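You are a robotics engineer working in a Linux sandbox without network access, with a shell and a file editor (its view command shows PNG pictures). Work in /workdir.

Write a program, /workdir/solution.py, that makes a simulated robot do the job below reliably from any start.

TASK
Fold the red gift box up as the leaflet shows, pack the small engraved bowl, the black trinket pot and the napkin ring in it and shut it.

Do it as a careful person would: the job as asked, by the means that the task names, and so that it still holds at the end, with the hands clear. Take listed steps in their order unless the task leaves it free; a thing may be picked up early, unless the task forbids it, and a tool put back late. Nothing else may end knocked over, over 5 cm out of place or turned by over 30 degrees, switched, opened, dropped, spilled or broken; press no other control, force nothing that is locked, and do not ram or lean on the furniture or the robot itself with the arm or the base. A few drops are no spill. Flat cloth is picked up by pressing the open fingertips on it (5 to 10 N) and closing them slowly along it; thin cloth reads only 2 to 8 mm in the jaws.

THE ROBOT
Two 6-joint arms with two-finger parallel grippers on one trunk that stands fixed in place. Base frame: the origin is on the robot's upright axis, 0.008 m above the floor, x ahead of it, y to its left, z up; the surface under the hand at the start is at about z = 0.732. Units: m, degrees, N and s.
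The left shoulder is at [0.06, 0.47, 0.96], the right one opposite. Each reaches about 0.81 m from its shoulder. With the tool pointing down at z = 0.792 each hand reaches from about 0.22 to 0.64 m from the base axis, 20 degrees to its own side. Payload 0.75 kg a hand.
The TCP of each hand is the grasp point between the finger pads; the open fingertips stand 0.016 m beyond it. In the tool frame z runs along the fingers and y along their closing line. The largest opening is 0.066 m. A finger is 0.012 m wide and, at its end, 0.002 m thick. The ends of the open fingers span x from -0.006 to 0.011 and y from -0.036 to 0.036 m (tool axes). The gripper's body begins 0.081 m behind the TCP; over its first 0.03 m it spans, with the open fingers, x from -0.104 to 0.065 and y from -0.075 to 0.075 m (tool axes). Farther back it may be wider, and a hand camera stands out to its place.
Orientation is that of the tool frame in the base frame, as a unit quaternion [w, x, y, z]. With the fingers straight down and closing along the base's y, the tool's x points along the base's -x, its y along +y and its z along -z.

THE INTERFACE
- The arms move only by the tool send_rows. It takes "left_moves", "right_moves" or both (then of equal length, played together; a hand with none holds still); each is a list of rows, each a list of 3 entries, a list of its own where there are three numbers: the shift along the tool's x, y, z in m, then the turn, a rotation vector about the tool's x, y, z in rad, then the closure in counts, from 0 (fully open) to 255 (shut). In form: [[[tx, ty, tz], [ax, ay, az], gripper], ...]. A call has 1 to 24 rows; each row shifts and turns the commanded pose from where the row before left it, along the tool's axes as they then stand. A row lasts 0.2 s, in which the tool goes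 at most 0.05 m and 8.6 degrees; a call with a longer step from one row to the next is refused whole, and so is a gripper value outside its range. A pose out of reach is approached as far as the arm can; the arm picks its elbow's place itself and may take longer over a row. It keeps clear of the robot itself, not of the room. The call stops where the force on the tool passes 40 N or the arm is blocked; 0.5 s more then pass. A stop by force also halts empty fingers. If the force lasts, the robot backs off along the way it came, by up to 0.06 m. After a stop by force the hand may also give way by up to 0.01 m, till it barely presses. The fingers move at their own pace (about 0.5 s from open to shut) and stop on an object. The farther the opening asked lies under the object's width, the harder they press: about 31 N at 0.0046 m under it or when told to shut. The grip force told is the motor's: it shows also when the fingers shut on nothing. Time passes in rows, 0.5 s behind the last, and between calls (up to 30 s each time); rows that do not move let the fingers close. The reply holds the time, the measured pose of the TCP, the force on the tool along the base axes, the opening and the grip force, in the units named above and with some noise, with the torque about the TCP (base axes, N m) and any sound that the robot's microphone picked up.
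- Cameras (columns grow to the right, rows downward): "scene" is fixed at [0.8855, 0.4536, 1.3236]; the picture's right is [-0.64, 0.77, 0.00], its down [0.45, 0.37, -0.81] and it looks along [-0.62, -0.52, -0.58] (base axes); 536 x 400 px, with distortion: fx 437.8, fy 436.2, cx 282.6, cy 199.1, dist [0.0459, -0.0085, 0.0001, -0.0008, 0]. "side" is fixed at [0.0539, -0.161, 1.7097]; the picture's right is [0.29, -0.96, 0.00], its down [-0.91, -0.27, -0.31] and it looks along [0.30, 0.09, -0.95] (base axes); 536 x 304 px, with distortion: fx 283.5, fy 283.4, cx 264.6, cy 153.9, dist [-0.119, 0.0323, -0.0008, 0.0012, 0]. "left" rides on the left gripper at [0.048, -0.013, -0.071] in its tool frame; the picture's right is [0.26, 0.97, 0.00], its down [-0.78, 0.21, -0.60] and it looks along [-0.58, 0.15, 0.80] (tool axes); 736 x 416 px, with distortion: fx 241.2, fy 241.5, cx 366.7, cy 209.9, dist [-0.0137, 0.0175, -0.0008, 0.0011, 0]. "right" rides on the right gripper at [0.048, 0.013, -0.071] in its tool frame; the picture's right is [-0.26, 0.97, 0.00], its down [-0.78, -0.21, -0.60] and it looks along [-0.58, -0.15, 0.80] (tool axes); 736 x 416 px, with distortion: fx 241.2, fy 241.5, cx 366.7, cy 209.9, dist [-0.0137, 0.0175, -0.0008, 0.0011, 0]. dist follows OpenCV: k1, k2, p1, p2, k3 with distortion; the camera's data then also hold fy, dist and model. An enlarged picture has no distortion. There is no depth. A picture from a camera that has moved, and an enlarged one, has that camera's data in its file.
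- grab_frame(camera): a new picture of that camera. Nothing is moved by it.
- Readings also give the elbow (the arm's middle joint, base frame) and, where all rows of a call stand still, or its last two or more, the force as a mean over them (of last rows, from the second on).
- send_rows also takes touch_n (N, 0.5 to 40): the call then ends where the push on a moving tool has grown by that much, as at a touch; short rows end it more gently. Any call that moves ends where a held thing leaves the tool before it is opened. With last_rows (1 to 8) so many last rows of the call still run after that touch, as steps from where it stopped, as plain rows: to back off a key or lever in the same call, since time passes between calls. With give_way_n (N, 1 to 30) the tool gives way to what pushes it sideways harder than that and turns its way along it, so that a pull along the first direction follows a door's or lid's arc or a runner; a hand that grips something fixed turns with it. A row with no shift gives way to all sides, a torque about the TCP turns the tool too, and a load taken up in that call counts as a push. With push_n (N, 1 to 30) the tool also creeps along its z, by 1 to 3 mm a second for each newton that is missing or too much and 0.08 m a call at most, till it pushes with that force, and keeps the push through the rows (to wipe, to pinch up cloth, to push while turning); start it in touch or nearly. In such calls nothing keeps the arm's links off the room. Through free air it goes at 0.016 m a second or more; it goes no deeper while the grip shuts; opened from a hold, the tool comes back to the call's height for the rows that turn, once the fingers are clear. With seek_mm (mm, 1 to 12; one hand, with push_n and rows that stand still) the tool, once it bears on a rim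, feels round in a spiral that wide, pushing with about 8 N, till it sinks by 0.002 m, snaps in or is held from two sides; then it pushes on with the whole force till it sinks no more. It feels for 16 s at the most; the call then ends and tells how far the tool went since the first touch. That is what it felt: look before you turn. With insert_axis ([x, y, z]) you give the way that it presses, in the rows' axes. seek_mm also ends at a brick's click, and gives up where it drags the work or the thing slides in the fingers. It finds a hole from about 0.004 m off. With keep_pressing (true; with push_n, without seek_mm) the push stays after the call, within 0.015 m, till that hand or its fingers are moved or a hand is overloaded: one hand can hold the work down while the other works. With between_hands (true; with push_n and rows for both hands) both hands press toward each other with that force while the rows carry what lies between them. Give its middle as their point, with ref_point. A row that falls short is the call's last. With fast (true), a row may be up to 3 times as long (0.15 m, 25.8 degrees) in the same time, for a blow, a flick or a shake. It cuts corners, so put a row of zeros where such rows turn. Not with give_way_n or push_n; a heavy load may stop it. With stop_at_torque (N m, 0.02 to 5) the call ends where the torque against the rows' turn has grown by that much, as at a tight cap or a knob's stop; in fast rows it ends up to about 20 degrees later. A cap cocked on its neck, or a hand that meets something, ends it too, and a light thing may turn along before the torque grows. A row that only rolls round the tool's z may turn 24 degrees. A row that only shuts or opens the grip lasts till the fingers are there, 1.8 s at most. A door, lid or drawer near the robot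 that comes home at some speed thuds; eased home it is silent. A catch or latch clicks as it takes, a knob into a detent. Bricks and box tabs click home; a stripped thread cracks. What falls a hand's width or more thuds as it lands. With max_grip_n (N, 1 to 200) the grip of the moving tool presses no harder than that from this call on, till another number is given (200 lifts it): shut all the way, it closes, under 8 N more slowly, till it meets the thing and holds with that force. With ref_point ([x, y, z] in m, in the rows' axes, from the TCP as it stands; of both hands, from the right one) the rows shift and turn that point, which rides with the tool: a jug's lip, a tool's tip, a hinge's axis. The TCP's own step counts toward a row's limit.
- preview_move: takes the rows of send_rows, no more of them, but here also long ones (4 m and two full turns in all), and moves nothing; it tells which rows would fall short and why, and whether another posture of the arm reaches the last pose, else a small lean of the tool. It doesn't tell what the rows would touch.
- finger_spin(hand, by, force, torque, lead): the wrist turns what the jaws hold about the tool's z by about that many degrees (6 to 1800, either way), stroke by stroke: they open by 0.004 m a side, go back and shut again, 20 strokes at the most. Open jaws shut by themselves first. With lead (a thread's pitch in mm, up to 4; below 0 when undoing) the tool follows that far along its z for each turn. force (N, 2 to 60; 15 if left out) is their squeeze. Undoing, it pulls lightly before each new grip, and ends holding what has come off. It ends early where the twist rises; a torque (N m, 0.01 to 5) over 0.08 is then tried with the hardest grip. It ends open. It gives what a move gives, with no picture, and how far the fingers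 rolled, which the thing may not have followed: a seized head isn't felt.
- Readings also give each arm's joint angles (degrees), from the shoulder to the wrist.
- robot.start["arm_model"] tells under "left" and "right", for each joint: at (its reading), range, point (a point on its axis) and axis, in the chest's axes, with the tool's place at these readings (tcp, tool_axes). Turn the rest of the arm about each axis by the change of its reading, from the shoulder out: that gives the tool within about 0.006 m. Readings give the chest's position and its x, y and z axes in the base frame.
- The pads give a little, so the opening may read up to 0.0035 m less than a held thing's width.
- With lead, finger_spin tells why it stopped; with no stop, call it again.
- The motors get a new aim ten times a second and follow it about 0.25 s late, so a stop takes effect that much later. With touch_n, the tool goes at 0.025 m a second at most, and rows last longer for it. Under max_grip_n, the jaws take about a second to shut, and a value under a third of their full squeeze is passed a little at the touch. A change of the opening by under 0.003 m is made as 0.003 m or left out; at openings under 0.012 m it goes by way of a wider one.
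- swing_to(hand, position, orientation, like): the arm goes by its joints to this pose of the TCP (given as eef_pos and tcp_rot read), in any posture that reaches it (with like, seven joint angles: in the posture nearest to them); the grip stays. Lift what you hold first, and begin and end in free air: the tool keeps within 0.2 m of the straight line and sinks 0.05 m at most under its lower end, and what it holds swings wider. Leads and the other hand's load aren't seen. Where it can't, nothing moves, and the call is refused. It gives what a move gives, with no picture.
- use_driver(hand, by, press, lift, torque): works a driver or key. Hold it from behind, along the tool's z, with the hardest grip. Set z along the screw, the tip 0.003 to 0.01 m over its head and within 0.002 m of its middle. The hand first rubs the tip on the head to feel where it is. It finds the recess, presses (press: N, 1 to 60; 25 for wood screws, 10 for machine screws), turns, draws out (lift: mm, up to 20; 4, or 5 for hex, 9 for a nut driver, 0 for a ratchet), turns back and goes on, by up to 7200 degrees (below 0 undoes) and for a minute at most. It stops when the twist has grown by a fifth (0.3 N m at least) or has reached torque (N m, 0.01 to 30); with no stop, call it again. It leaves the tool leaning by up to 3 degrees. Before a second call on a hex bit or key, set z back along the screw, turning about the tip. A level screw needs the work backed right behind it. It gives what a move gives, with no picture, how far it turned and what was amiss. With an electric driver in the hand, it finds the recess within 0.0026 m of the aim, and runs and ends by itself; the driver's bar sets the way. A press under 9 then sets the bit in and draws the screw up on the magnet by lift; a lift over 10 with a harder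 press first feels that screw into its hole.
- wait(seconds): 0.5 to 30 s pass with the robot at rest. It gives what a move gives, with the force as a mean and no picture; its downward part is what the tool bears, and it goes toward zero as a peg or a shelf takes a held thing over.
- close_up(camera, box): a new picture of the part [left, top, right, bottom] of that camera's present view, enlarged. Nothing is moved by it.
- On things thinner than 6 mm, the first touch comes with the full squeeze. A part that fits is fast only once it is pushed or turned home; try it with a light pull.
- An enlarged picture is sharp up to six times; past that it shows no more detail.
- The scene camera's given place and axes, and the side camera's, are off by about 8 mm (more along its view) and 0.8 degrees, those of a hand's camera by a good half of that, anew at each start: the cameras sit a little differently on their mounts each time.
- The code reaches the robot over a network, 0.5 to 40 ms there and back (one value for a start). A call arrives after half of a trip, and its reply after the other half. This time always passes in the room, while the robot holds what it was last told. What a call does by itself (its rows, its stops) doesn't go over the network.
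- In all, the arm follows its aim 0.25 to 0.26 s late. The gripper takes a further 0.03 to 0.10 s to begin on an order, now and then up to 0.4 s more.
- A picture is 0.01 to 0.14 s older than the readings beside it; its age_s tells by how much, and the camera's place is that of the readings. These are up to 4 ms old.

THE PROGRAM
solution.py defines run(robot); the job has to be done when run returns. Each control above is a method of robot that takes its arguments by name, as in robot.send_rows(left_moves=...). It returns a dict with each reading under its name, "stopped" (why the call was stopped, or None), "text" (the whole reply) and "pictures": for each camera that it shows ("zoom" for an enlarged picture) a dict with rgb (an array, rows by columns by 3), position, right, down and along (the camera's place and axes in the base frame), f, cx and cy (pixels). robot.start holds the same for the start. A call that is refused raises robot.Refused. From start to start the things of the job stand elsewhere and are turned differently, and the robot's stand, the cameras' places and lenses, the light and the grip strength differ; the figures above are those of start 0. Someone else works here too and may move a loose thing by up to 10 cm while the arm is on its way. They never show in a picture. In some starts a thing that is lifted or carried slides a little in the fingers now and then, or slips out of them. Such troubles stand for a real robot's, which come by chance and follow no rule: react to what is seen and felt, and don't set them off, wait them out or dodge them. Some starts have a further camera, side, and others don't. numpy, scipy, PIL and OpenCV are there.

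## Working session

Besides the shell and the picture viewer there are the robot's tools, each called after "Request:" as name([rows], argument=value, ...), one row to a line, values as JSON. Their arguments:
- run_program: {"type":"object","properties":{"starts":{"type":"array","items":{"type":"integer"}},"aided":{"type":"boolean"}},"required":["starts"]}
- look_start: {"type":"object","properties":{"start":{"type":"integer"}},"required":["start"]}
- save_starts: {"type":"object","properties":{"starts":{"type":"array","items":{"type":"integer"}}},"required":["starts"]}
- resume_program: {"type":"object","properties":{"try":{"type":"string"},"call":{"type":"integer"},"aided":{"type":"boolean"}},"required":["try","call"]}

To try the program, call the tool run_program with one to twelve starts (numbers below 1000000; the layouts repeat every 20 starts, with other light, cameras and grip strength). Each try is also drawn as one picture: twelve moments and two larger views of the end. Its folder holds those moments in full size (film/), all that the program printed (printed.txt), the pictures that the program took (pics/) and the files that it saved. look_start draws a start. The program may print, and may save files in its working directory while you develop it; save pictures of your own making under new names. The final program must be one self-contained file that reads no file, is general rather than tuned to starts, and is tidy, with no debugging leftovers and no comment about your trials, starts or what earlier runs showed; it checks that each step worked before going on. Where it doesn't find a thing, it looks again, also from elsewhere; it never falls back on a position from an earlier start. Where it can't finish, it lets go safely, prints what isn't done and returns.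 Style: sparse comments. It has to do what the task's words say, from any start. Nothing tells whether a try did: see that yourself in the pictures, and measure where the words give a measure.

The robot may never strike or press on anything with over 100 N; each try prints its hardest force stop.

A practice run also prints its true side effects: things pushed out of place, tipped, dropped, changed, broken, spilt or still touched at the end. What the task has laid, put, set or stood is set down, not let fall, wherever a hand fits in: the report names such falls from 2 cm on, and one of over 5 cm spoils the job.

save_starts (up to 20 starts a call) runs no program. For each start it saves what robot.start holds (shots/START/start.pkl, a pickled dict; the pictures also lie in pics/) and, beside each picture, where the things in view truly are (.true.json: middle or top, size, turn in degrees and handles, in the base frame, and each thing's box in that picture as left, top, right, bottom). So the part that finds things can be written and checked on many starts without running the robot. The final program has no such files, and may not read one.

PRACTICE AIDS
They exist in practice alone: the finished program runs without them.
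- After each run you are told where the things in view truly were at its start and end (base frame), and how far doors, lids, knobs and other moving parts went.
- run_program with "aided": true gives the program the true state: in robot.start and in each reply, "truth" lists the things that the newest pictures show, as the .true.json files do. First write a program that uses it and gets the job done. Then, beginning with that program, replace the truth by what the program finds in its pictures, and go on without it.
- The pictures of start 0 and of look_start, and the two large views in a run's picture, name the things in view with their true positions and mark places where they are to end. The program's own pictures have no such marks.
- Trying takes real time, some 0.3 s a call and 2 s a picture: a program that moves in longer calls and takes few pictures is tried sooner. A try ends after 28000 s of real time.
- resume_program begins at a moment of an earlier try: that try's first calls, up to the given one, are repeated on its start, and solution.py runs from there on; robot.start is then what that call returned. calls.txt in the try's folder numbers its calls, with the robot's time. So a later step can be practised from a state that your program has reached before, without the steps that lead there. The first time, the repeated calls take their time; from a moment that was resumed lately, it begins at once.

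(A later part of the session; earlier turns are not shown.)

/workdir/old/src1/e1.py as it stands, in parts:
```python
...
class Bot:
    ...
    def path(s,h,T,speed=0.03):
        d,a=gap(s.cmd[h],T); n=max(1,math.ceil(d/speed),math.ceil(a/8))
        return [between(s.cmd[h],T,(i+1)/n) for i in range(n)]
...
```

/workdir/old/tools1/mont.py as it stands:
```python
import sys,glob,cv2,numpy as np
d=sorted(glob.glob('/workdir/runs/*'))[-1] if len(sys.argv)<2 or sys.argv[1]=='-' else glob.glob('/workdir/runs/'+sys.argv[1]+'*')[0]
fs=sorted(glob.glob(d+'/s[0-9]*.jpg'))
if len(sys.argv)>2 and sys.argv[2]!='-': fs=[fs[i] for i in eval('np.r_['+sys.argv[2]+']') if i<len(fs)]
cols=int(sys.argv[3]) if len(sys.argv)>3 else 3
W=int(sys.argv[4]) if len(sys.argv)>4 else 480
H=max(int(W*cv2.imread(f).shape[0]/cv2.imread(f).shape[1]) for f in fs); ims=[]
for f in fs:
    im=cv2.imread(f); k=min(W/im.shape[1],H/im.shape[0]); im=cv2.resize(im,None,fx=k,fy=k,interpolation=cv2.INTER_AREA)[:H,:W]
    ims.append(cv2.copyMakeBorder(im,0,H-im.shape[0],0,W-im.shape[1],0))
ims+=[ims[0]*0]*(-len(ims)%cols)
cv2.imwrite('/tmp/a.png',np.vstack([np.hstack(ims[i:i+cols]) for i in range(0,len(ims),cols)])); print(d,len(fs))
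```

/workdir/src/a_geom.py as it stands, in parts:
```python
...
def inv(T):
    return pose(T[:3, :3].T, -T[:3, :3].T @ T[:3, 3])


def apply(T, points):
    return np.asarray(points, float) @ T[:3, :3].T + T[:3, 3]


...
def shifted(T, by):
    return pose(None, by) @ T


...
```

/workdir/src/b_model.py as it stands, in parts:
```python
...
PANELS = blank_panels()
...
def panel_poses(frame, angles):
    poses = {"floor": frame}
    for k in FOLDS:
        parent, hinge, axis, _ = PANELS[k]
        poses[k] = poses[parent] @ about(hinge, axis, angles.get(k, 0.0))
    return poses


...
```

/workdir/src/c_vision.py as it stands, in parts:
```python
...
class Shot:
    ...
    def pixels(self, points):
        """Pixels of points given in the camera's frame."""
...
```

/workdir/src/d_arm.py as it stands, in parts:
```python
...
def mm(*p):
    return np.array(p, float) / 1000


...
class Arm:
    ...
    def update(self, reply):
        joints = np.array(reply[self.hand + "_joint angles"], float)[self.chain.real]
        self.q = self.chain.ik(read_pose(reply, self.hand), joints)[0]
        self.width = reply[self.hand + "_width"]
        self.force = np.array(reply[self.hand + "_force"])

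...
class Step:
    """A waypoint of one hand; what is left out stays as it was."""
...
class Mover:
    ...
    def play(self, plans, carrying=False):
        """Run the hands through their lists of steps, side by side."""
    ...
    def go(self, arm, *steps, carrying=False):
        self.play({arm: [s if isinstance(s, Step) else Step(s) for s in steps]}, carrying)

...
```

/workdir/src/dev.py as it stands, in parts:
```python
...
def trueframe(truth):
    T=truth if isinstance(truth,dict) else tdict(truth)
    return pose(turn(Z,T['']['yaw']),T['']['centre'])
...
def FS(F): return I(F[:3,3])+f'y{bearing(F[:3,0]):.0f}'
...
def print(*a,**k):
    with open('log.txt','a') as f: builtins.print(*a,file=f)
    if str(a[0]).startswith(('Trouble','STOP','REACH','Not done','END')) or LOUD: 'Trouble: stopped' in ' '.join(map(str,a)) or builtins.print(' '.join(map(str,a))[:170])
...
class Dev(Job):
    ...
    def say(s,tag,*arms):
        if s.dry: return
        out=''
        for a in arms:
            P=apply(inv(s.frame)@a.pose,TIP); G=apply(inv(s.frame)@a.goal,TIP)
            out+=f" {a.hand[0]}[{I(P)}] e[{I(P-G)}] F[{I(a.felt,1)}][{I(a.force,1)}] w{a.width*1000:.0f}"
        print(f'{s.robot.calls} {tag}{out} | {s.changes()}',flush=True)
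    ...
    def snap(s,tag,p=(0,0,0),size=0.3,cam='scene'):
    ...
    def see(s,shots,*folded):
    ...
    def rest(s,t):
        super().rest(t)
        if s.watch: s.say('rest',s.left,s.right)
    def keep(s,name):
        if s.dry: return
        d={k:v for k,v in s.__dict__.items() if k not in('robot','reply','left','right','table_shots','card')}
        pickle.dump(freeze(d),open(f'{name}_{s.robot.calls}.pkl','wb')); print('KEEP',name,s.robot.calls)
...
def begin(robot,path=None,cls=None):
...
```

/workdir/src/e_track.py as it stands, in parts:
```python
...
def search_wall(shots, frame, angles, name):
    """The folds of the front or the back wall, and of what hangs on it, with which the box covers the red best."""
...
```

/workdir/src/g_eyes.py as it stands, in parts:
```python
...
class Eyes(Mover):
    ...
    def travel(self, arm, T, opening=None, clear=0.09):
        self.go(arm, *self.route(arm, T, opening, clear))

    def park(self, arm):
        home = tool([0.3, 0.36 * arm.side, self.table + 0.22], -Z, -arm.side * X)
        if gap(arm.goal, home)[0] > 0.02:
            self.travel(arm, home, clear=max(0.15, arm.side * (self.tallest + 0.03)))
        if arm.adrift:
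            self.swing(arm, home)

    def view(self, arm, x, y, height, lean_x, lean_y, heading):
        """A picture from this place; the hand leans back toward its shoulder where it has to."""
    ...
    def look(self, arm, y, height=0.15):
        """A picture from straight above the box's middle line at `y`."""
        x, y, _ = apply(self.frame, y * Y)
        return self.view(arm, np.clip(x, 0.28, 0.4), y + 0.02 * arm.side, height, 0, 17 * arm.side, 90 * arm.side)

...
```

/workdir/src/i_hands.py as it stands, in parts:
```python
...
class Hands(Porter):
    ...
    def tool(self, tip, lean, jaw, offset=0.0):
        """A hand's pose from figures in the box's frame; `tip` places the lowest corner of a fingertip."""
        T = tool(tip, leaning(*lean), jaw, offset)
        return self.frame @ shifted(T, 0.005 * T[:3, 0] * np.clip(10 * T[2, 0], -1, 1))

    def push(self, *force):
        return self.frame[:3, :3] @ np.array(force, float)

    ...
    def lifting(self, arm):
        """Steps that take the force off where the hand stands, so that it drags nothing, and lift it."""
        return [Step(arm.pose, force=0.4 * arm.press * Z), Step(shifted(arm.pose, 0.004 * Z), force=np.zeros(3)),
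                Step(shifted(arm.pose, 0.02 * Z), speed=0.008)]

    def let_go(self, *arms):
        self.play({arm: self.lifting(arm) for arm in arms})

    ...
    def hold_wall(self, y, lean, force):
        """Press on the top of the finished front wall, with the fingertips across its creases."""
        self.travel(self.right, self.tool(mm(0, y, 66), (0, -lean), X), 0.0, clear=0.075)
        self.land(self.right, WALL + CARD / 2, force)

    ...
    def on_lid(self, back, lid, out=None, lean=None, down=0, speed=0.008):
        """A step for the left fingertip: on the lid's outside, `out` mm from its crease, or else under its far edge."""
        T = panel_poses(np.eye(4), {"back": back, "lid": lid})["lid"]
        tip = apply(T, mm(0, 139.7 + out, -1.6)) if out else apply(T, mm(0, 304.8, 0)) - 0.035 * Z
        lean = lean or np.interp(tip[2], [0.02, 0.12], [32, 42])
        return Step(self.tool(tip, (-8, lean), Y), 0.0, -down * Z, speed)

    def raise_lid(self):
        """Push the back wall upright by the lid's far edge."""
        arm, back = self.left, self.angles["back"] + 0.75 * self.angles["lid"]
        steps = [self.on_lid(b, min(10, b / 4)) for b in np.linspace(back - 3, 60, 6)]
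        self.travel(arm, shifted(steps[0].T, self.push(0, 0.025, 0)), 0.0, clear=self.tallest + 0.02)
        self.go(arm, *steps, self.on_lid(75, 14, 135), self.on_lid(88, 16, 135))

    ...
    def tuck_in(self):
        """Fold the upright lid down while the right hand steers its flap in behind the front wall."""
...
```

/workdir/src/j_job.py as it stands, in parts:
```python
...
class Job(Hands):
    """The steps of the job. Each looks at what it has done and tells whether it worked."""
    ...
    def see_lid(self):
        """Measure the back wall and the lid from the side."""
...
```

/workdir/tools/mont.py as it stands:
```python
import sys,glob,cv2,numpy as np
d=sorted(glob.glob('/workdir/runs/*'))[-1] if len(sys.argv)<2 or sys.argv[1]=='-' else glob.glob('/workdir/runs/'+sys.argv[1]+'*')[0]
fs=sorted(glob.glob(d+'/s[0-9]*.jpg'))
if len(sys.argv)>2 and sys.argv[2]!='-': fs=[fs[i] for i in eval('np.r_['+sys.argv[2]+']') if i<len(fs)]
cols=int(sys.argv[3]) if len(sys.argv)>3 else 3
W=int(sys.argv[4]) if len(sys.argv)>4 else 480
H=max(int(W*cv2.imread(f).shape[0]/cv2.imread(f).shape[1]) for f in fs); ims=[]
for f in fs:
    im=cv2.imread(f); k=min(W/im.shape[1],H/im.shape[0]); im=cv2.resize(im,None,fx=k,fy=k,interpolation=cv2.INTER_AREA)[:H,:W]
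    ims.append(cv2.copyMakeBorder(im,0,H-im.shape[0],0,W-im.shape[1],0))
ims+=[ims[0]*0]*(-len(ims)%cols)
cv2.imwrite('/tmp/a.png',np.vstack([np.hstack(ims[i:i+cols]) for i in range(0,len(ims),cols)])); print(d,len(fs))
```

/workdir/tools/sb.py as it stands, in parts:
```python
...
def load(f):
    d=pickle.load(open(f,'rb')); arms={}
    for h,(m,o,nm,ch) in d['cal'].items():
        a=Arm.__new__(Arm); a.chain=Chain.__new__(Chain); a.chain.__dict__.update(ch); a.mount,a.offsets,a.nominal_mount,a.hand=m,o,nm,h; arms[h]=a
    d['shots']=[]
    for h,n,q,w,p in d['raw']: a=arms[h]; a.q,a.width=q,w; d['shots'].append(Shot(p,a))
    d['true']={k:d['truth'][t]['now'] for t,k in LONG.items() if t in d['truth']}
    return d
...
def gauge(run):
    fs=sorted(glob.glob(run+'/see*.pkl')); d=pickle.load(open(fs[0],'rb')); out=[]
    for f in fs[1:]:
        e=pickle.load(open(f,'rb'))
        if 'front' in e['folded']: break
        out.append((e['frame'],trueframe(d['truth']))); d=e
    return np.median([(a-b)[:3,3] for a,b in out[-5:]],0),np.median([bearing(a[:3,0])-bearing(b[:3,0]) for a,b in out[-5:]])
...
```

```bash
cd /workdir && cat runs/114_start623/log.txt | head -60; ls runs/114_start623; cat src/b_model.py; cat tools/ov.py
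```

```text
KEEP 14 634
== 14 shutting the lid
641 see 0.93 393,-102,741y-0 B39 L2 | B=40 F=90 I=87 K=76 T=92 bowl=394,-137,754 box=395,-103,741y0 fBE=86 fFE=90 fS=89 fW=93 nBE=86 nFE=90 nS=90 nW=92 pot=340,-76,754 ring=441,-80,754
649 raised l[7,59,184] e[2,1,-1] F[-4,3,9][-6,7,0] w0 | L=12
657 rest l[9,28,57] e[4,0,2] F[0,-5,-14][3,-4,15] w0 | B=87 K=29 L=89 bowl=396,-143,754 box=397,-109,741y0 fBE=89 nBE=90 pot=343,-81,754 ring=444,-85,754
661 rest l[11,29,78] e[2,0,1] F[-6,10,15][0,-1,-4] w0 | B=85 K=58 L=72 nBE=89
668 see 0.62 395,-98,741y-0 B63 L45 K76 | B=52 L=54 nBE=87
671 after shut | 
678 see 0.71 395,-90,741y-1 B77 L30 K72 | I=86 T=93 bowl=396,-146,754 box=397,-112,741y0 fBE=87 fS=90 pot=343,-85,754 ring=443,-88,754
686 raised l[6,57,184] e[1,0,-1] F[-4,4,8][-6,7,-1] w0 | L=55 bowl=396,-147,754
694 rest l[-2,38,28] e[-7,10,-27] F[-1,0,1][1,-1,2] w0 | B=50 I=85 L=54 T=94 bowl=395,-187,754 box=395,-176,741y-6 nW=91 pot=343,-121,754 ring=445,-130,754
698 rest l[-1,40,47] e[1,1,-1] F[-3,1,9][1,-1,-4] w0 | 
705 see 0.23 395,-90,741y-1 B90 L36 K72 | 
Trouble: the box isn't where it was
720 see 0.30 412,-172,741y174 B90 L36 K72 | 
Trouble: the box isn't where it was
735 see 0.27 412,-172,741y174 B90 L36 K72 | 
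Trouble: the box isn't where it was
750 see 0.27 412,-172,741y174 B90 L36 K72 | 
Trouble: the box isn't where it was
765 see 0.32 412,-172,741y174 B90 L36 K72 | 
Trouble: the box isn't where it was
780 see 0.31 412,-172,741y174 B90 L36 K72 | 
Trouble: the box isn't where it was
795 see 0.36 412,-172,741y174 B90 L36 K72 | 
Trouble: the box isn't where it was
Not done 14 shutting the lid
END B=50 F=90 K=58 L=54 T=94
14_634.pkl
calls.txt
film
film.png
log.txt
pics
printed.txt
s000.jpg
s001.jpg
s002.jpg
s003.jpg
s004.jpg
s005.jpg
s006.jpg
s007.jpg
s008.jpg
see641.pkl
see668.pkl
see678.pkl
see705.pkl
see720.pkl
see735.pkl
see750.pkl
see765.pkl
see780.pkl
see795.pkl
solution.py
from a_geom import *  # BUILD-DROP


# The blank in its own frame: x toward the far side wall, y toward the lid, z up, origin mid-floor.
CARD = 0.0032
HALF_X, HALF_Y, WALL = 0.0965, 0.0865, 0.0532


def mirrored(half):
    return half + [(-x, y) for x, y in reversed(half)]


def blank_panels():
    """name: (parent, hinge point, hinge axis, outline); outlines in mm."""
    panels = {
        "floor": (None, (0, 0), X, mirrored([(96.5, -86.5), (96.5, 86.5)])),
        "front": ("floor", (0, -86.5), -X, mirrored([(96.5, -86.5), (98, -93), (98, -139.7)])),
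        "top": ("front", (0, -139.7), -X, mirrored([(93.4, -139.7), (93.2, -146.3)])),
        "inner": ("top", (0, -146.3), -X, mirrored(
            [(93.2, -146.3), (90.3, -195.8), (70.7, -195.8), (68.2, -198.7), (37.9, -198.7), (35, -195.8)])),
        "back": ("floor", (0, 86.5), X, mirrored([(97, 86.5), (97, 139.7)])),
        "lid": ("back", (0, 139.7), X, mirrored(
            [(93.7, 139.7), (93.7, 145.3), (92, 145.3), (92, 296), (93.7, 296), (93.7, 303.2)])),
        "tuck": ("lid", (0, 303.2), X, mirrored([(88, 303.2), (76.3, 347.6)])),
    }
    for tag, s in (("far", 1), ("near", -1)):
        def flip(points, t=1):
            return [(s * x, t * y) for x, y in points]
        ear = [(100, 83.2), (100, 142.2), (137.3, 142.2), (147.6, 122.4), (147.6, 83.2)]
        wing = [(92, 145.3), (101.6, 146.7), (110.2, 152.2), (120, 162.8), (129, 176.4), (138, 194.5),
                (138, 277.7), (93.7, 296), (92, 296)]
        side = [(96.5, -83.2), (149.7, -83.2), (149.7, 83.2), (96.5, 83.2)]
        panels[tag + "_side"] = ("floor", (s * 96.5, 0), -s * Y, flip(side))
        panels[tag + "_front_ear"] = (tag + "_side", (0, -83.2), -X, flip(ear, -1))
        panels[tag + "_back_ear"] = (tag + "_side", (0, 83.2), X, flip(ear))
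        panels[tag + "_wing"] = ("lid", (s * 92, 0), -s * Y, flip(wing))
    return {k: (parent, np.array([*hinge, 0.0]) / 1000, axis, np.array(outline, float) / 1000)
            for k, (parent, hinge, axis, outline) in panels.items()}


PANELS = blank_panels()
NAMES = list(PANELS)
FOLDS = NAMES[1:]
SLOTS = [np.array([(s * 35, -82.5), (s * 71.6, -82.5), (s * 71.6, -77.5), (s * 35, -77.5)]) / 1000 for s in (1, -1)]


def inside(polygon, points):
    x, y = points[:, :1], points[:, 1:2]
    (x0, y0), (x1, y1) = polygon.T, np.roll(polygon, -1, 0).T
    crosses = ((y0 > y) != (y1 > y)) & (x < x0 + (y - y0) * (x1 - x0) / (y1 - y0 + 1e-12))
    return crosses.sum(1) % 2 == 1


def edge_samples(step=0.004):
    """Points along both faces' borders: panel number, point, outward normal, and whether the card is cut there."""
    samples = []
    for i, ring, sense in [(i, PANELS[k][3], 1) for i, k in enumerate(NAMES)] + [(0, s, -1) for s in SLOTS]:
        for a, b in zip(ring, np.roll(ring, -1, 0)):
            count = int(np.linalg.norm(b - a) / step)
            if count < 2:
                continue
            points = a + (b - a) * ((np.arange(count) + 0.5) / count)[:, None]
            out = unit([b[1] - a[1], a[0] - b[0]])
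            if inside(ring, points[:1] + 1e-4 * out)[0] == (sense > 0):
                out = -out
            joined = np.any([inside(PANELS[k][3], points + 5e-4 * out) for k in NAMES if k != NAMES[i]], 0)
            samples += [(i, [*p, z], [*out, 0], not crease) for p, crease in zip(points, joined)
                        for z in (CARD / 2, -CARD / 2)]
    return map(np.array, zip(*samples))


def face_samples(outline, step=0.005):
    points = np.mgrid[tuple(slice(a + 1e-4, b, step) for a, b in zip(outline.min(0), outline.max(0)))].reshape(2, -1).T
    return np.pad(points[inside(outline, points)], ((0, 0), (0, 1)))


EDGE_OWNER, EDGE_POINT, EDGE_NORMAL, EDGE_CUT = edge_samples()
FACES = {k: face_samples(PANELS[k][3]) for k in NAMES}


def panel_poses(frame, angles):
    poses = {"floor": frame}
    for k in FOLDS:
        parent, hinge, axis, _ = PANELS[k]
        poses[k] = poses[parent] @ about(hinge, axis, angles.get(k, 0.0))
    return poses


def carried(poses, owners=EDGE_OWNER, points=EDGE_POINT):
    """Where points of the flat blank are once their panels stand at these poses."""
    T = np.array([poses[k] for k in NAMES])[owners]
    return np.einsum("nij,nj->ni", T[:, :3, :3], points) + T[:, :3, 3]
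"overlay: ov.py RUN/seeNNN ... draws the model at true angles"
import sys; sys.path.insert(0,'/workdir/tools'); A=sys.argv[1:]; sys.argv=['x']
from sb import *
ims=[]
for a in A:
    f=glob.glob(f'/workdir/runs/{a}.pkl')[0]; d=load(f); s=eyes(f,d)
    s.see(d['shots'],*d['folded'])
    for sh in d['shots']:
        im=cv2.resize(d['raw'][d['shots'].index(sh)][4]['rgb'][...,::-1].copy(),None,fx=1.5,fy=1.5)
        for ang,col in((s.angles,(0,255,255)),({**s.angles,**d['true']},(0,255,0))):
            for k,T in panel_poses(s.frame,ang).items():
                if k in d['folded'] or col[2]==0:
                    P=apply(inv(sh.camera)@T,np.c_[PANELS[k][3],np.zeros(len(PANELS[k][3]))])
                    for p in sh.pixels(P): cv2.circle(im,tuple(int(v) for v in p*1.5),2,col,-1)
        ims.append(im)
cv2.imwrite('/tmp/a.png',np.vstack(ims))
```

```bash
cd /workdir && cat src/f_find.py; cat tools/sb.py
```

```text
from e_track import *  # BUILD-DROP


RIM_HEIGHT, RIM_RADII = 0.022, (0.018, 0.035)
LEAFLET_HALF, LEAFLET_LEAN = 0.21, 20


def grid(xs, ys, z=0.0):
    x, y = np.meshgrid(xs, ys, indexing="ij")
    return np.stack([x, y, np.full(x.shape, z)], -1)


def blend(layers, seen, doubt=0.3):
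    """Mean over the pictures that show each point, drawn toward zero where few do."""
    return sum(layer * ok for layer, ok in zip(layers, seen)) / (sum(seen) + doubt)


def find_box(shots, height, angles):
    """The rough place of the box, and how much of its outline from above is filled with red."""
    step = 0.004
    points = grid(np.arange(0.1, 0.8, step), np.arange(-0.6, 0.8, step), height)
    reds, seen = zip(*(shot.lookup((2 * shot.red - 1) * (1 - shot.hidden), points) for shot in shots))
    red = blend(reds, seen).astype(np.float32) * (points[..., 0] > PLATE[0])
    found = []
    for yaw in range(-180, 180, 3):
        shape = np.zeros((201, 201), np.float32)
        for name, T in panel_poses(pose(turn(Z, yaw)), angles).items():
            corners = (PANELS[name][3] @ T[:2, :2].T + T[:2, 3]) / step + 100
            cv2.fillPoly(shape, [np.round(corners[:, ::-1]).astype(np.int32)], 1)
        score = cv2.filter2D(red, -1, shape / shape.sum(), borderType=cv2.BORDER_CONSTANT)
        found.append((pose(turn(Z, yaw), points[peak(score)]), score.max()))
    return max(found, key=lambda match: match[1])


def contours(shots, points, faint, steep=0.0, skip_card=False):
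    """The edges on which the pictures agree in a level plane, as complex numbers of twice their angle."""
    slopes, seen = [], []
    for shot in shots:
        colour, ok = shot.lookup(shot.rgb, points)
        ray = shot.camera[:3, 3] - points
        ok &= ray[..., 2] > steep * np.linalg.norm(ray, axis=2)
        if skip_card:
            ok &= shot.lookup(shot.red, points)[0] < 0.5
        colour = cv2.GaussianBlur(np.log(colour + 15), (0, 0), 0.8)
        gx, gy = np.gradient(2 * colour - colour.mean(2, keepdims=True), axis=(0, 1))
        slopes.append(((gx + 1j * gy) ** 2).sum(2) / ((gx ** 2 + gy ** 2).sum(2) + faint ** 2))
        seen.append(cv2.blur(ok * 1.0, (7, 7)) > 0.99)
    return blend(slopes, seen)


def find_line(shots, xs, ys, height, length, most):
    """A frame at the middle of the clearest straight edge near the work, within `most` degrees of the y axis."""
    step = xs[1] - xs[0]
    points = grid(xs, ys, height)
    edges = contours(shots, points, 0.04, skip_card=True)
    span = np.arange(-round(length / 2 / step), round(length / 2 / step) + 1) * step
    found = []
    for yaw in np.arange(-most, most, 0.7):
        local = grid(span, span) @ turn(Z, yaw)
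        line = np.exp(-(local[..., 0] / step) ** 2) * (np.abs(local[..., 1]) < length / 2)
        score = fftconvolve((edges * np.exp(-2j * math.radians(yaw))).real, line / line.sum(), "same")
        score -= np.abs(points[..., 0] - 0.4)
        found.append((score.max(), pose(turn(Z, yaw), points[peak(score)])))
    return max(found, key=lambda match: match[0])[1]


def find_rims(shots, xs, ys, height, least=0.42, steep=0.0, sizes=RIM_RADII):
    """Round rims of an item's size, best first: (score, centre, radius)."""
    step = xs[1] - xs[0]
    points = grid(xs, ys, height)
    edges = contours(shots, points, 0.07, steep)
    radii = np.arange(*sizes, step / 2)
    span = np.arange(-round(0.04 / step), round(0.04 / step) + 1) * step
    spoke = span[:, None] + 1j * span
    scores = []
    for radius in radii:
        ring = np.exp(-((np.abs(spoke) - radius) / step) ** 2)
        scores.append(fftconvolve(edges, ring / ring.sum() * np.exp(-2j * np.angle(spoke)), "same").real)
    scores, rims = np.array(scores), []
    while scores.max() > least:
        k, i, j = peak(scores)
        rims.append((scores[k, i, j], points[i, j], radii[k]))
        scores[:, np.linalg.norm(points - points[i, j], axis=2) < 0.036] = 0
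    return rims
"benchmark of Eyes.see on saved see*.pkl"
import sys,glob,pickle,time; sys.path.insert(0,'/workdir/src')
from dev import *
import g_eyes; g_eyes.track=track
import builtins; print=builtins.print
def load(f):
    d=pickle.load(open(f,'rb')); arms={}
    for h,(m,o,nm,ch) in d['cal'].items():
        a=Arm.__new__(Arm); a.chain=Chain.__new__(Chain); a.chain.__dict__.update(ch); a.mount,a.offsets,a.nominal_mount,a.hand=m,o,nm,h; arms[h]=a
    d['shots']=[]
    for h,n,q,w,p in d['raw']: a=arms[h]; a.q,a.width=q,w; d['shots'].append(Shot(p,a))
    d['true']={k:d['truth'][t]['now'] for t,k in LONG.items() if t in d['truth']}
    return d
@functools.cache
def gauge(run):
    fs=sorted(glob.glob(run+'/see*.pkl')); d=pickle.load(open(fs[0],'rb')); out=[]
    for f in fs[1:]:
        e=pickle.load(open(f,'rb'))
        if 'front' in e['folded']: break
        out.append((e['frame'],trueframe(d['truth']))); d=e
    return np.median([(a-b)[:3,3] for a,b in out[-5:]],0),np.median([bearing(a[:3,0])-bearing(b[:3,0]) for a,b in out[-5:]])
def ref(f,d):
    p,y=gauge(f.rsplit('/',1)[0]); T=trueframe(d['truth']); T=pose(turn(Z,y)@T[:3,:3],T[:3,3]+p); T[2,3]=d['frame'][2,3]; return T
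def eyes(f,d,noise=(.003,-.004,0,0,0,.015)):
    s=Job.__new__(Job); s.frame=ref(f,d)@twist(np.array(noise)); s.angles=dict(d['angles']); s.doubts=dict(d['doubts']); return s
if __name__=='__main__':
    for f in sorted(glob.glob(f'runs/{sys.argv[1]}*/see*.pkl')):
        d=load(f)
        if not any(sys.argv[2] in k and ('ear' in k)==('ear' in sys.argv[2]) for k in d['folded']): continue
        s=eyes(f,d); t=time.time()
        if 'front' in d['folded']: s.angles.update({k:v for k,v in d['true'].items() if k not in('front','top','inner')})
        try: s.see(d['shots'],*d['folded'])
        except Failed: pass
        ks=('front','top','inner') if 'front' in d['folded'] else d['folded']; E=inv(ref(f,d))@s.frame
        bad=max(abs(s.angles[k]-d['true'][k]) for k in ks)>float(sys.argv[3]) or np.abs(E[:2,3]).max()>.003
        print(f"\n{f[14:17]}/{f[-7:-4]} {s.found:.2f} e{I(E[:2,3])} "+' '.join(f"{s.angles[k]:.0f}/{d['true'][k]:.0f}" for k in ks)+f' {time.time()-t:.0f}s' if bad else '.',end='',flush=True)
```

```bash
cd /workdir && cat > tools/ov2.py <<'E'
"overlay at the TRUE state: ov2.py RUN/seeNNN ..."
import sys; sys.path.insert(0,'/workdir/tools'); A=sys.argv[1:]; sys.argv=['x']
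from sb import *
ims=[]
for a in A:
    f=glob.glob(f'/workdir/runs/{a}.pkl')[0]; d=load(f); F=trueframe(d['truth']); F[2,3]=d['frame'][2,3]; F=shifted(F,[-.002,.001,0]); row=[]
    print(a,{k:round(v) for k,v in d['true'].items() if k in('back','lid','tuck')})
    for sh,raw in zip(d['shots'],d['raw']):
        im=raw[4]['rgb'][...,::-1].copy()
        for k,T in panel_poses(F,{**d['angles'],**d['true']}).items():
            P=apply(inv(sh.camera)@T,np.c_[PANELS[k][3],np.zeros(len(PANELS[k][3]))])
            for p in sh.pixels(P): cv2.circle(im,tuple(int(v) for v in p),2,(0,255,0),-1)
        row.append(im)
    ims.append(np.hstack(row[:2]))
cv2.imwrite('/tmp/a.png',np.vstack(ims))
E
python3 tools/ov2.py 114_start623/see641 114_start623/see668; ls runs/113_start623/see*
```

```text
114_start623/see641 {'back': 40, 'lid': 0, 'tuck': 76}
114_start623/see668 {'back': 52, 'lid': 54, 'tuck': 58}
runs/113_start623/see093.pkl
runs/113_start623/see104.pkl
runs/113_start623/see114.pkl
runs/113_start623/see146.pkl
runs/113_start623/see151.pkl
runs/113_start623/see167.pkl
runs/113_start623/see174.pkl
runs/113_start623/see179.pkl
runs/113_start623/see187.pkl
runs/113_start623/see192.pkl
runs/113_start623/see210.pkl
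runs/113_start623/see217.pkl
runs/113_start623/see222.pkl
runs/113_start623/see230.pkl
runs/113_start623/see234.pkl
runs/113_start623/see244.pkl
runs/113_start623/see249.pkl
runs/113_start623/see253.pkl
runs/113_start623/see263.pkl
runs/113_start623/see268.pkl
runs/113_start623/see272.pkl
runs/113_start623/see280.pkl
runs/113_start623/see286.pkl
runs/113_start623/see304.pkl
runs/113_start623/see313.pkl
runs/113_start623/see326.pkl
runs/113_start623/see339.pkl
runs/113_start623/see376.pkl
runs/113_start623/see380.pkl
runs/113_start623/see384.pkl
runs/113_start623/see386.pkl
runs/113_start623/see391.pkl
runs/113_start623/see399.pkl
runs/113_start623/see404.pkl
runs/113_start623/see420.pkl
runs/113_start623/see427.pkl
runs/113_start623/see432.pkl
runs/113_start623/see440.pkl
runs/113_start623/see445.pkl
runs/113_start623/see462.pkl
runs/113_start623/see469.pkl
runs/113_start623/see474.pkl
runs/113_start623/see479.pkl
runs/113_start623/see496.pkl
runs/113_start623/see504.pkl
runs/113_start623/see509.pkl
runs/113_start623/see517.pkl
runs/113_start623/see525.pkl
runs/113_start623/see541.pkl
runs/113_start623/see557.pkl
runs/113_start623/see564.pkl
runs/113_start623/see596.pkl
runs/113_start623/see615.pkl
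runs/113_start623/see634.pkl
runs/113_start623/see641.pkl
runs/113_start623/see664.pkl
```

View /tmp/a.png

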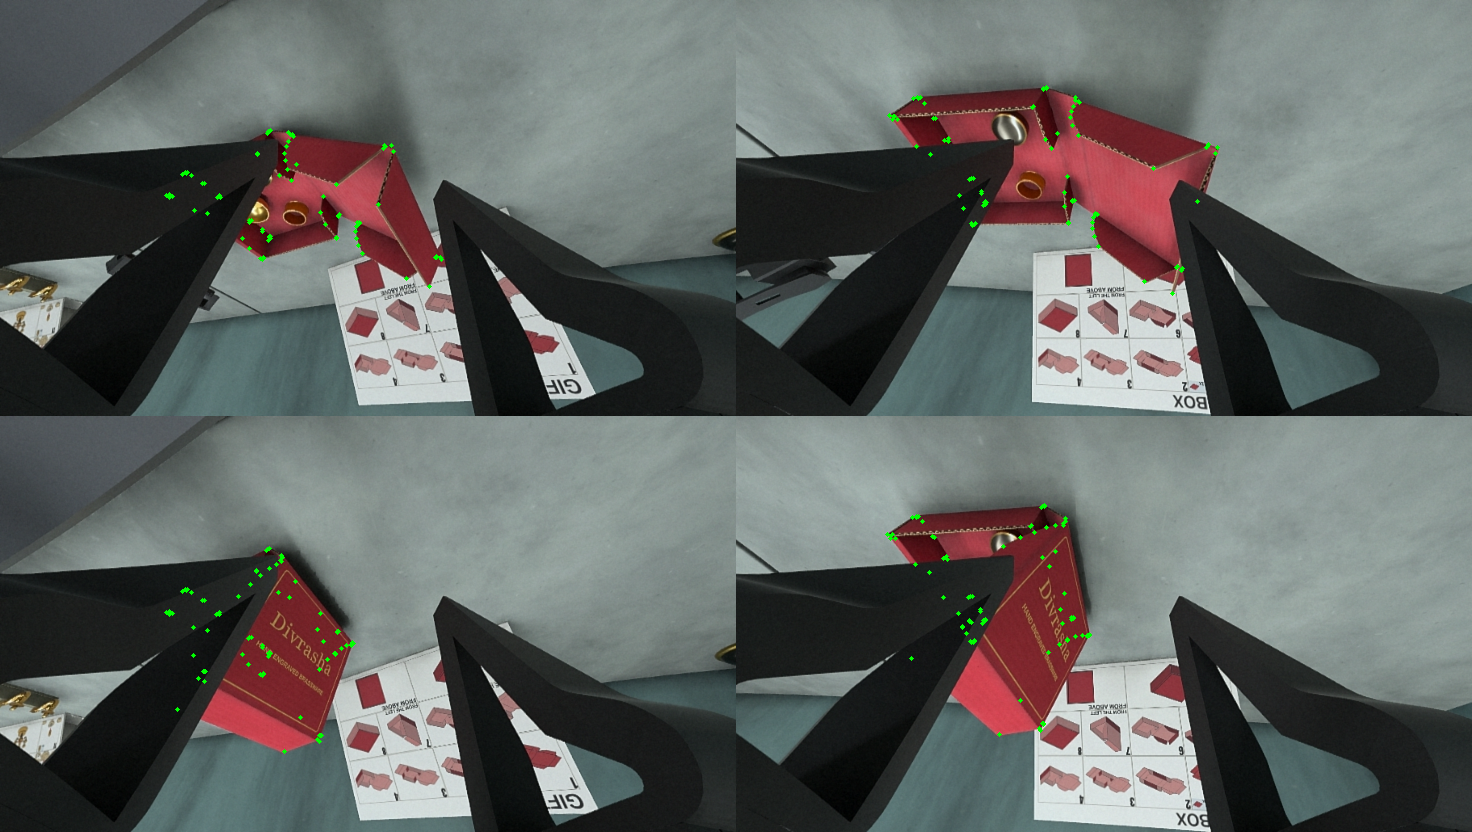

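```bash
cd /workdir && cp -r src bak/src_114 && cat > src/x.py <<'E'
from dev import *  # BUILD-DROP
class D(Dev):
    tries=1
    def on_tuck(s,lid,tuck): return super().on_tuck(lid,tuck-22*(s.tries==1))
    def note(s,tag): s.snap(tag,(0,0,.05),.45); s.say(tag,s.left,s.right)
    def miss(s):
        s.hold_wall(-87,35,13); s.see_lid(); s.gauge=s.frame@inv(trueframe(s.truth)); s.raise_lid(); s.tuck_in(); s.tries=2
        s.park(s.left); s.rest(10); y=s.frame[1,3]
        shots=[s.look(s.right,-.1), s.look(s.right,-.14)]; s.park(s.right)
        shots+=[s.view(s.left,.25,y+out,.23,-10,5,h) for out,h in((.25,-40),(.17,-20))]
        s.park(s.left)
        with contextlib.suppress(Failed): s.see(shots)
        s.keep('m')
    def retry(s):
        s.frame=s.gauge@trueframe(s.truth); s.angles.update(back=s.truth['back wall']['now'],lid=s.truth['lid']['now'])
        s.hold_wall(-87,35,13); s.note('held')
        left,right=s.left,s.right
        steps=[s.on_lid(b,s.angles['lid'],10,50,0,.005) for b in np.linspace(s.angles['back']-3,88,6)]
        s.travel(left,shifted(steps[0].T,s.push(0,.025,0)),0.,clear=s.tallest+.02); s.note('start')
        s.go(left,*steps); s.note('up')
        def lid(angle,down): return [s.on_lid(88,angle,60,35,down,.003),Step()]
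        s.go(left,s.on_lid(88,64,30,42,1,.003)); s.note('mid')
        s.go(left,*lid(69,3)); s.note('69')
        s.go(right,*s.lifting(right)[:2],s.tool(mm(0,-112,62),(0,-35),X),s.tool(mm(0,-112,82),(0,-22),X)); s.note('off')
        s.go(right,s.on_tuck(69,90),s.on_tuck(69,105),Step()); s.note('steer')
        s.play({right:[s.on_tuck(75,105),Step(),s.on_tuck(79,103)],left:lid(75,3)+lid(79,3)+lid(82,5)}); s.note('in')
        s.go(right,Step(s.tool(mm(0,-115,66),(0,-22),X),force=np.zeros(3)))
        s.go(left,*lid(92,4),*lid(92,9),*lid(92,14)); s.rest(7); s.let_go(left); s.park(left); s.rest(10); s.note('end')
def run(robot):
    s=begin(robot,'113_start623/14',D); s.miss(); s.retry()
E
./bb
```

```text
(no output)
```

Request:
resume_program(try="113_start623", call=634, aided=true)

```text
start 623: the program ran to its end; ended at 1449 s after 62 calls; force stops 0; side effects: none; picture: runs/115_start623/film.png
truly, at the start (base frame, m): red gift box middle [0.365, 0.044, 0.741], turned 23.0 degrees; small engraved bowl middle [0.287, -0.183, 0.751], turned -107.0 degrees; red gift box inside top [0.364, 0.046, 0.742], turned 23.0 degrees; black trinket pot middle [0.549, -0.193, 0.751], turned -62.0 degrees; napkin ring middle [0.323, -0.278, 0.751], turned -165.0 degrees; red gift box left front ear middle [0.295, -0.107, 0.741], turned to -0.0 degrees (shut 90.0, open 0.0); red gift box inner wall middle [0.432, -0.115, 0.741], turned to -0.0 degrees (shut 90.0, open 0.0); red gift box wall top middle [0.42, -0.088, 0.741], turned to -0.0 degrees (shut 90.0, open 0.0); red gift box front wall middle [0.409, -0.06, 0.741], turned to -0.0 degrees (shut 90.0, open 0.0); red gift box back wall middle [0.321, 0.149, 0.741], turned to -0.0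 degrees (shut 90.0, open 0.0); red gift box left side middle [0.251, -0.003, 0.741], turned to 0.0 degrees (shut 90.0, open 0.0); red gift box right side middle [0.478, 0.092, 0.741], turned to 0.0 degrees (shut 90.0, open 0.0); red gift box left back ear middle [0.208, 0.1, 0.741], turned to 0.0 degrees (shut 90.0, open 0.0); red gift box right back ear middle [0.434, 0.196, 0.741], turned to 0.0 degrees (shut 90.0, open 0.0); red gift box right front ear middle [0.522, -0.012, 0.741], turned to -0.0 degrees (shut 90.0, open 0.0); red gift box lid middle [0.279, 0.248, 0.741], turned to -0.0 degrees (shut 90.0, open 0.0)
truly, at the end (base frame, m): red gift box middle [0.395, -0.105, 0.741], turned 0.0 degrees; small engraved bowl middle [0.395, -0.14, 0.754], turned -36.0 degrees; black trinket pot middle [0.342, -0.077, 0.754], turned -63.0 degrees; napkin ring middle [0.442, -0.082, 0.754], turned 164.0 degrees; red gift box wall top middle [0.395, -0.188, 0.794], turned to 92.1 degrees (shut 90.0, open 0.0); red gift box front wall middle [0.395, -0.191, 0.768], turned to 89.5 degrees (shut 90.0, open 0.0); red gift box inner wall middle [0.395, -0.184, 0.768], turned to 87.1 degrees (shut 90.0, open 0.0); red gift box left side middle [0.299, -0.104, 0.768], turned to 89.9 degrees (shut 90.0, open 0.0); red gift box right side middle [0.492, -0.105, 0.768], turned to 89.5 degrees (shut 90.0, open 0.0); red gift box lid flap middle [0.396, -0.052, 0.951], turned to 37.7 degrees (shut 90.0, open 0.0); red gift box left lid wing middle [0.304, -0.03, 0.858], turned to 92.1 degrees (shut 90.0, open 0.0); red gift box right lid wing middle [0.487, -0.031, 0.858], turned to 92.7 degrees (shut 90.0, open 0.0); red gift box lid middle [0.396, -0.01, 0.861], turned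 to 54.8 degrees (shut 90.0, open 0.0); red gift box left back ear middle [0.328, -0.02, 0.767], turned to 87.3 degrees (shut 90.0, open 0.0); red gift box right back ear middle [0.463, -0.02, 0.768], turned to 87.0 degrees (shut 90.0, open 0.0); red gift box back wall middle [0.396, -0.002, 0.762], turned to 52.4 degrees (shut 90.0, open 0.0)
truly, parts that move: red gift box left front ear turns from 90 (shut) to 0 (open) degrees: -0 at the start, -0 to -0 on the way, -0 at the end; red gift box inner wall turns from 90 (shut) to 0 (open) degrees: -0 at the start, -0 to 87.2 on the way, 87.1 at the end; red gift box wall top turns from 90 (shut) to 0 (open) degrees: -0 at the start, -0 to 92.1 on the way, 92.1 at the end; red gift box front wall turns from 90 (shut) to 0 (open) degrees: -0 at the start, -0 to 90.5 on the way, 89.5 at the end; red gift box back wall turns from 90 (shut) to 0 (open) degrees: -0 at the start, -0 to 90.5 on the way, 52.4 at the end; red gift box left side turns from 90 (shut) to 0 (open) degrees: 0 at the start, 0 to 90 on the way, 89.9 at the end; red gift box right side turns from 90 (shut) to 0 (open) degrees: 0 at the start, 0 to 89.5 on the way, 89.5 at the end; red gift box left back ear turns from 90 (shut) to 0 (open) degrees: 0 at the start, 0 to 90.1 on the way, 87.3 at the end
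```

```bash
cd /workdir && cat runs/115_start623/log.txt; python3 tools/mont.py 115 0:9 3 420
```

```text
641 see 0.93 393,-103,741y-0 B38 L3 | B=40 F=89 I=87 K=76 T=92 bowl=394,-137,754 box=394,-103,741y0 fBE=86 fFE=90 fS=89 fW=93 nBE=86 nFE=90 nS=90 nW=92 pot=340,-76,754 ring=441,-80,754
670 see 0.32 393,-103,741y-0 B38 L3 K76 | B=52 F=90 K=57 L=54 bowl=396,-143,754 box=397,-109,741y0 fBE=87 nBE=87 pot=343,-81,754 ring=444,-85,754
KEEP m 670
673 held l[-95,466,217] e[2,-3,-1] F[-2,1,-2][6,-2,0] w66 r[-6,-85,54] e[-6,-2,-4] F[-3,-3,-10][1,-1,18] w0 | 
676 start l[7,145,50] e[2,-1,-1] F[4,-5,0][-4,3,3] w0 r[-6,-85,54] e[-6,-2,-4] F[-3,-3,-9][2,-1,19] w0 | box=397,-108,741y0
678 up l[9,82,61] e[4,0,-1] F[4,-9,3][-6,8,3] w0 r[-6,-85,54] e[-6,-3,-4] F[-3,-3,-9][1,0,18] w0 | B=89 L=56 fBE=90 nBE=90
680 mid l[10,64,67] e[5,1,-2] F[-1,-3,2][-5,7,3] w0 r[-6,-85,54] e[-6,-3,-4] F[-2,-3,-9][1,-1,19] w0 | B=90 L=64
682 69 l[15,41,76] e[10,7,-3] F[0,-11,-8][-7,16,7] w0 r[-6,-86,54] e[-6,-3,-4] F[-2,-3,-9][2,-2,18] w0 | K=59 L=65
684 off l[9,37,72] e[4,3,-7] F[-1,-4,1][-4,6,3] w0 r[-3,-108,85] e[-3,-1,1] F[-1,-3,0][-1,-1,-3] w0 | K=54 L=72 bowl=394,-144,754 box=395,-110,741y-1 pot=342,-82,754 ring=442,-86,754
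686 steer l[8,36,71] e[3,2,-7] F[0,-5,-1][-3,4,2] w0 r[-3,-73,87] e[-3,0,1] F[-1,0,-2][-6,-7,1] w0 | B=86 K=81 L=78 bowl=395,-141,754 box=395,-106,741y0 fBE=89 nBE=89 pot=342,-78,754 ring=442,-83,754
688 in l[11,31,71] e[6,2,5] F[2,-10,-8][-7,14,15] w0 r[5,-79,69] e[5,-2,11] F[0,6,-12][0,-10,17] w0 | K=80 L=79 bowl=395,-140,754 box=395,-104,741y0 fS=90 pot=342,-77,754 ring=443,-82,754
696 end l[-95,468,219] e[1,-1,0] F[2,-1,-11][1,0,3] w0 r[-3,-112,71] e[-3,-2,3] F[-2,-3,5][5,3,-3] w0 | B=87 K=38 L=55 box=395,-105,741y0 fBE=87 nBE=87 ring=442,-82,754
/workdir/runs/115_start623 9
```

View /tmp/a.png

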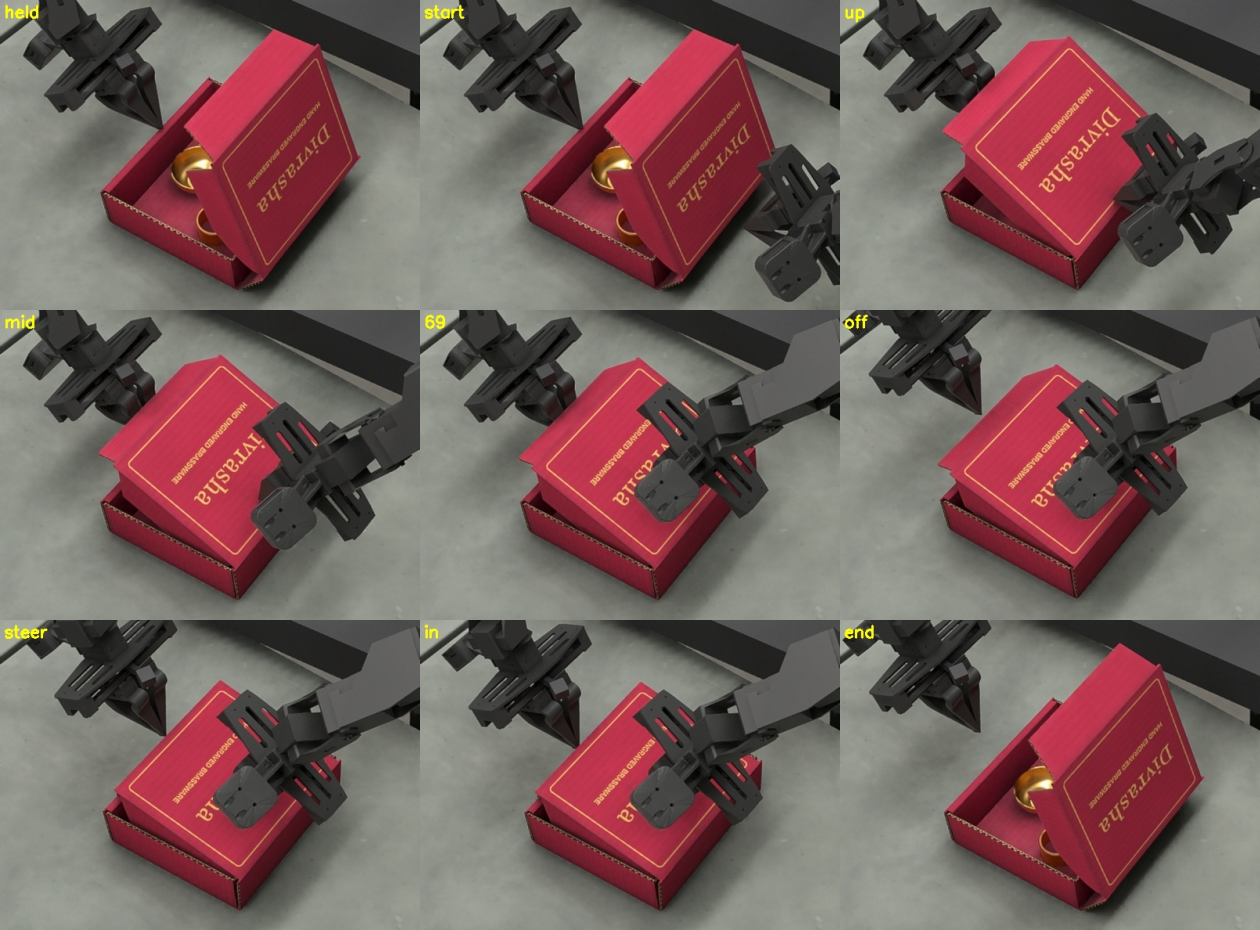

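```bash
cd /workdir && sed -i 's/ims.append(np.hstack(row\[:2\]))/ims+=[np.hstack(row[i:i+2]) for i in range(0,len(row)-1,2)]/' tools/ov2.py && python3 tools/ov2.py 115_start623/see670 && cat > /tmp/t.py <<'E'
import sys; sys.path.insert(0,'/workdir/tools'); sys.argv=['x']
from sb import *
f='/workdir/runs/115_start623/see670.pkl'; d=load(f)
print('true',FS(trueframe(d['truth'])),{k:d['true'][k] for k in('back','lid','tuck')})
for pick in ((0,2,3),(1,2,3),(0,1,2,3),(2,3)):
  for tk in (3,10):
    shots=[d['shots'][i] for i in pick]
    s=Job.__new__(Job); s.frame=d['frame']; s.angles=dict(d['angles']); s.doubts=dict(d['doubts']); s.doubts['tuck']=tk
    for it in range(2):
        s.angles=search_wall(shots,s.frame,s.angles,'back'); a=dict(s.angles)
        try: s.see(shots)
        except Failed: print('lost')
        print(pick,tk,it,a['back'],a['lid'],FS(s.frame),{k:round(s.angles[k]) for k in('back','lid','tuck')},round(s.found,2))
E
python3 /tmp/t.py
```

```text
115_start623/see670 {'back': 52, 'lid': 54, 'tuck': 57}
true 397,-109,741y0 {'back': 51.8, 'lid': 54.2, 'tuck': 56.9}
(0, 2, 3) 3 0 62 44 395,-104,741y-0 {'back': 55, 'lid': 52, 'tuck': 75} 0.72
(0, 2, 3) 3 1 64 40 396,-103,741y0 {'back': 64, 'lid': 41, 'tuck': 70} 0.68
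(0, 2, 3) 10 0 62 44 396,-105,741y-0 {'back': 54, 'lid': 53, 'tuck': 59} 0.89
(0, 2, 3) 10 1 54 54 396,-107,741y-0 {'back': 53, 'lid': 54, 'tuck': 58} 0.91
(1, 2, 3) 3 0 62 44 395,-104,741y-0 {'back': 55, 'lid': 52, 'tuck': 76} 0.71
(1, 2, 3) 3 1 64 40 395,-104,741y-0 {'back': 57, 'lid': 50, 'tuck': 62} 0.81
(1, 2, 3) 10 0 62 44 395,-104,741y-0 {'back': 55, 'lid': 52, 'tuck': 59} 0.86
(1, 2, 3) 10 1 56 52 396,-105,741y-0 {'back': 55, 'lid': 53, 'tuck': 59} 0.88
(0, 1, 2, 3) 3 0 62 44 396,-104,741y-0 {'back': 56, 'lid': 51, 'tuck': 75} 0.73
(0, 1, 2, 3) 3 1 60 46 396,-105,741y-0 {'back': 55, 'lid': 52, 'tuck': 74} 0.75
(0, 1, 2, 3) 10 0 62 44 397,-105,741y-0 {'back': 55, 'lid': 52, 'tuck': 59} 0.87
(0, 1, 2, 3) 10 1 54 54 396,-105,741y-0 {'back': 54, 'lid': 53, 'tuck': 58} 0.88
(2, 3) 3 0 62 44 395,-104,741y-0 {'back': 55, 'lid': 52, 'tuck': 76} 0.71
(2, 3) 3 1 62 44 394,-104,741y-0 {'back': 55, 'lid': 52, 'tuck': 75} 0.71
(2, 3) 10 0 62 44 395,-105,741y-0 {'back': 55, 'lid': 52, 'tuck': 59} 0.89
(2, 3) 10 1 56 52 395,-107,741y-0 {'back': 53, 'lid': 54, 'tuck': 58} 0.91
```

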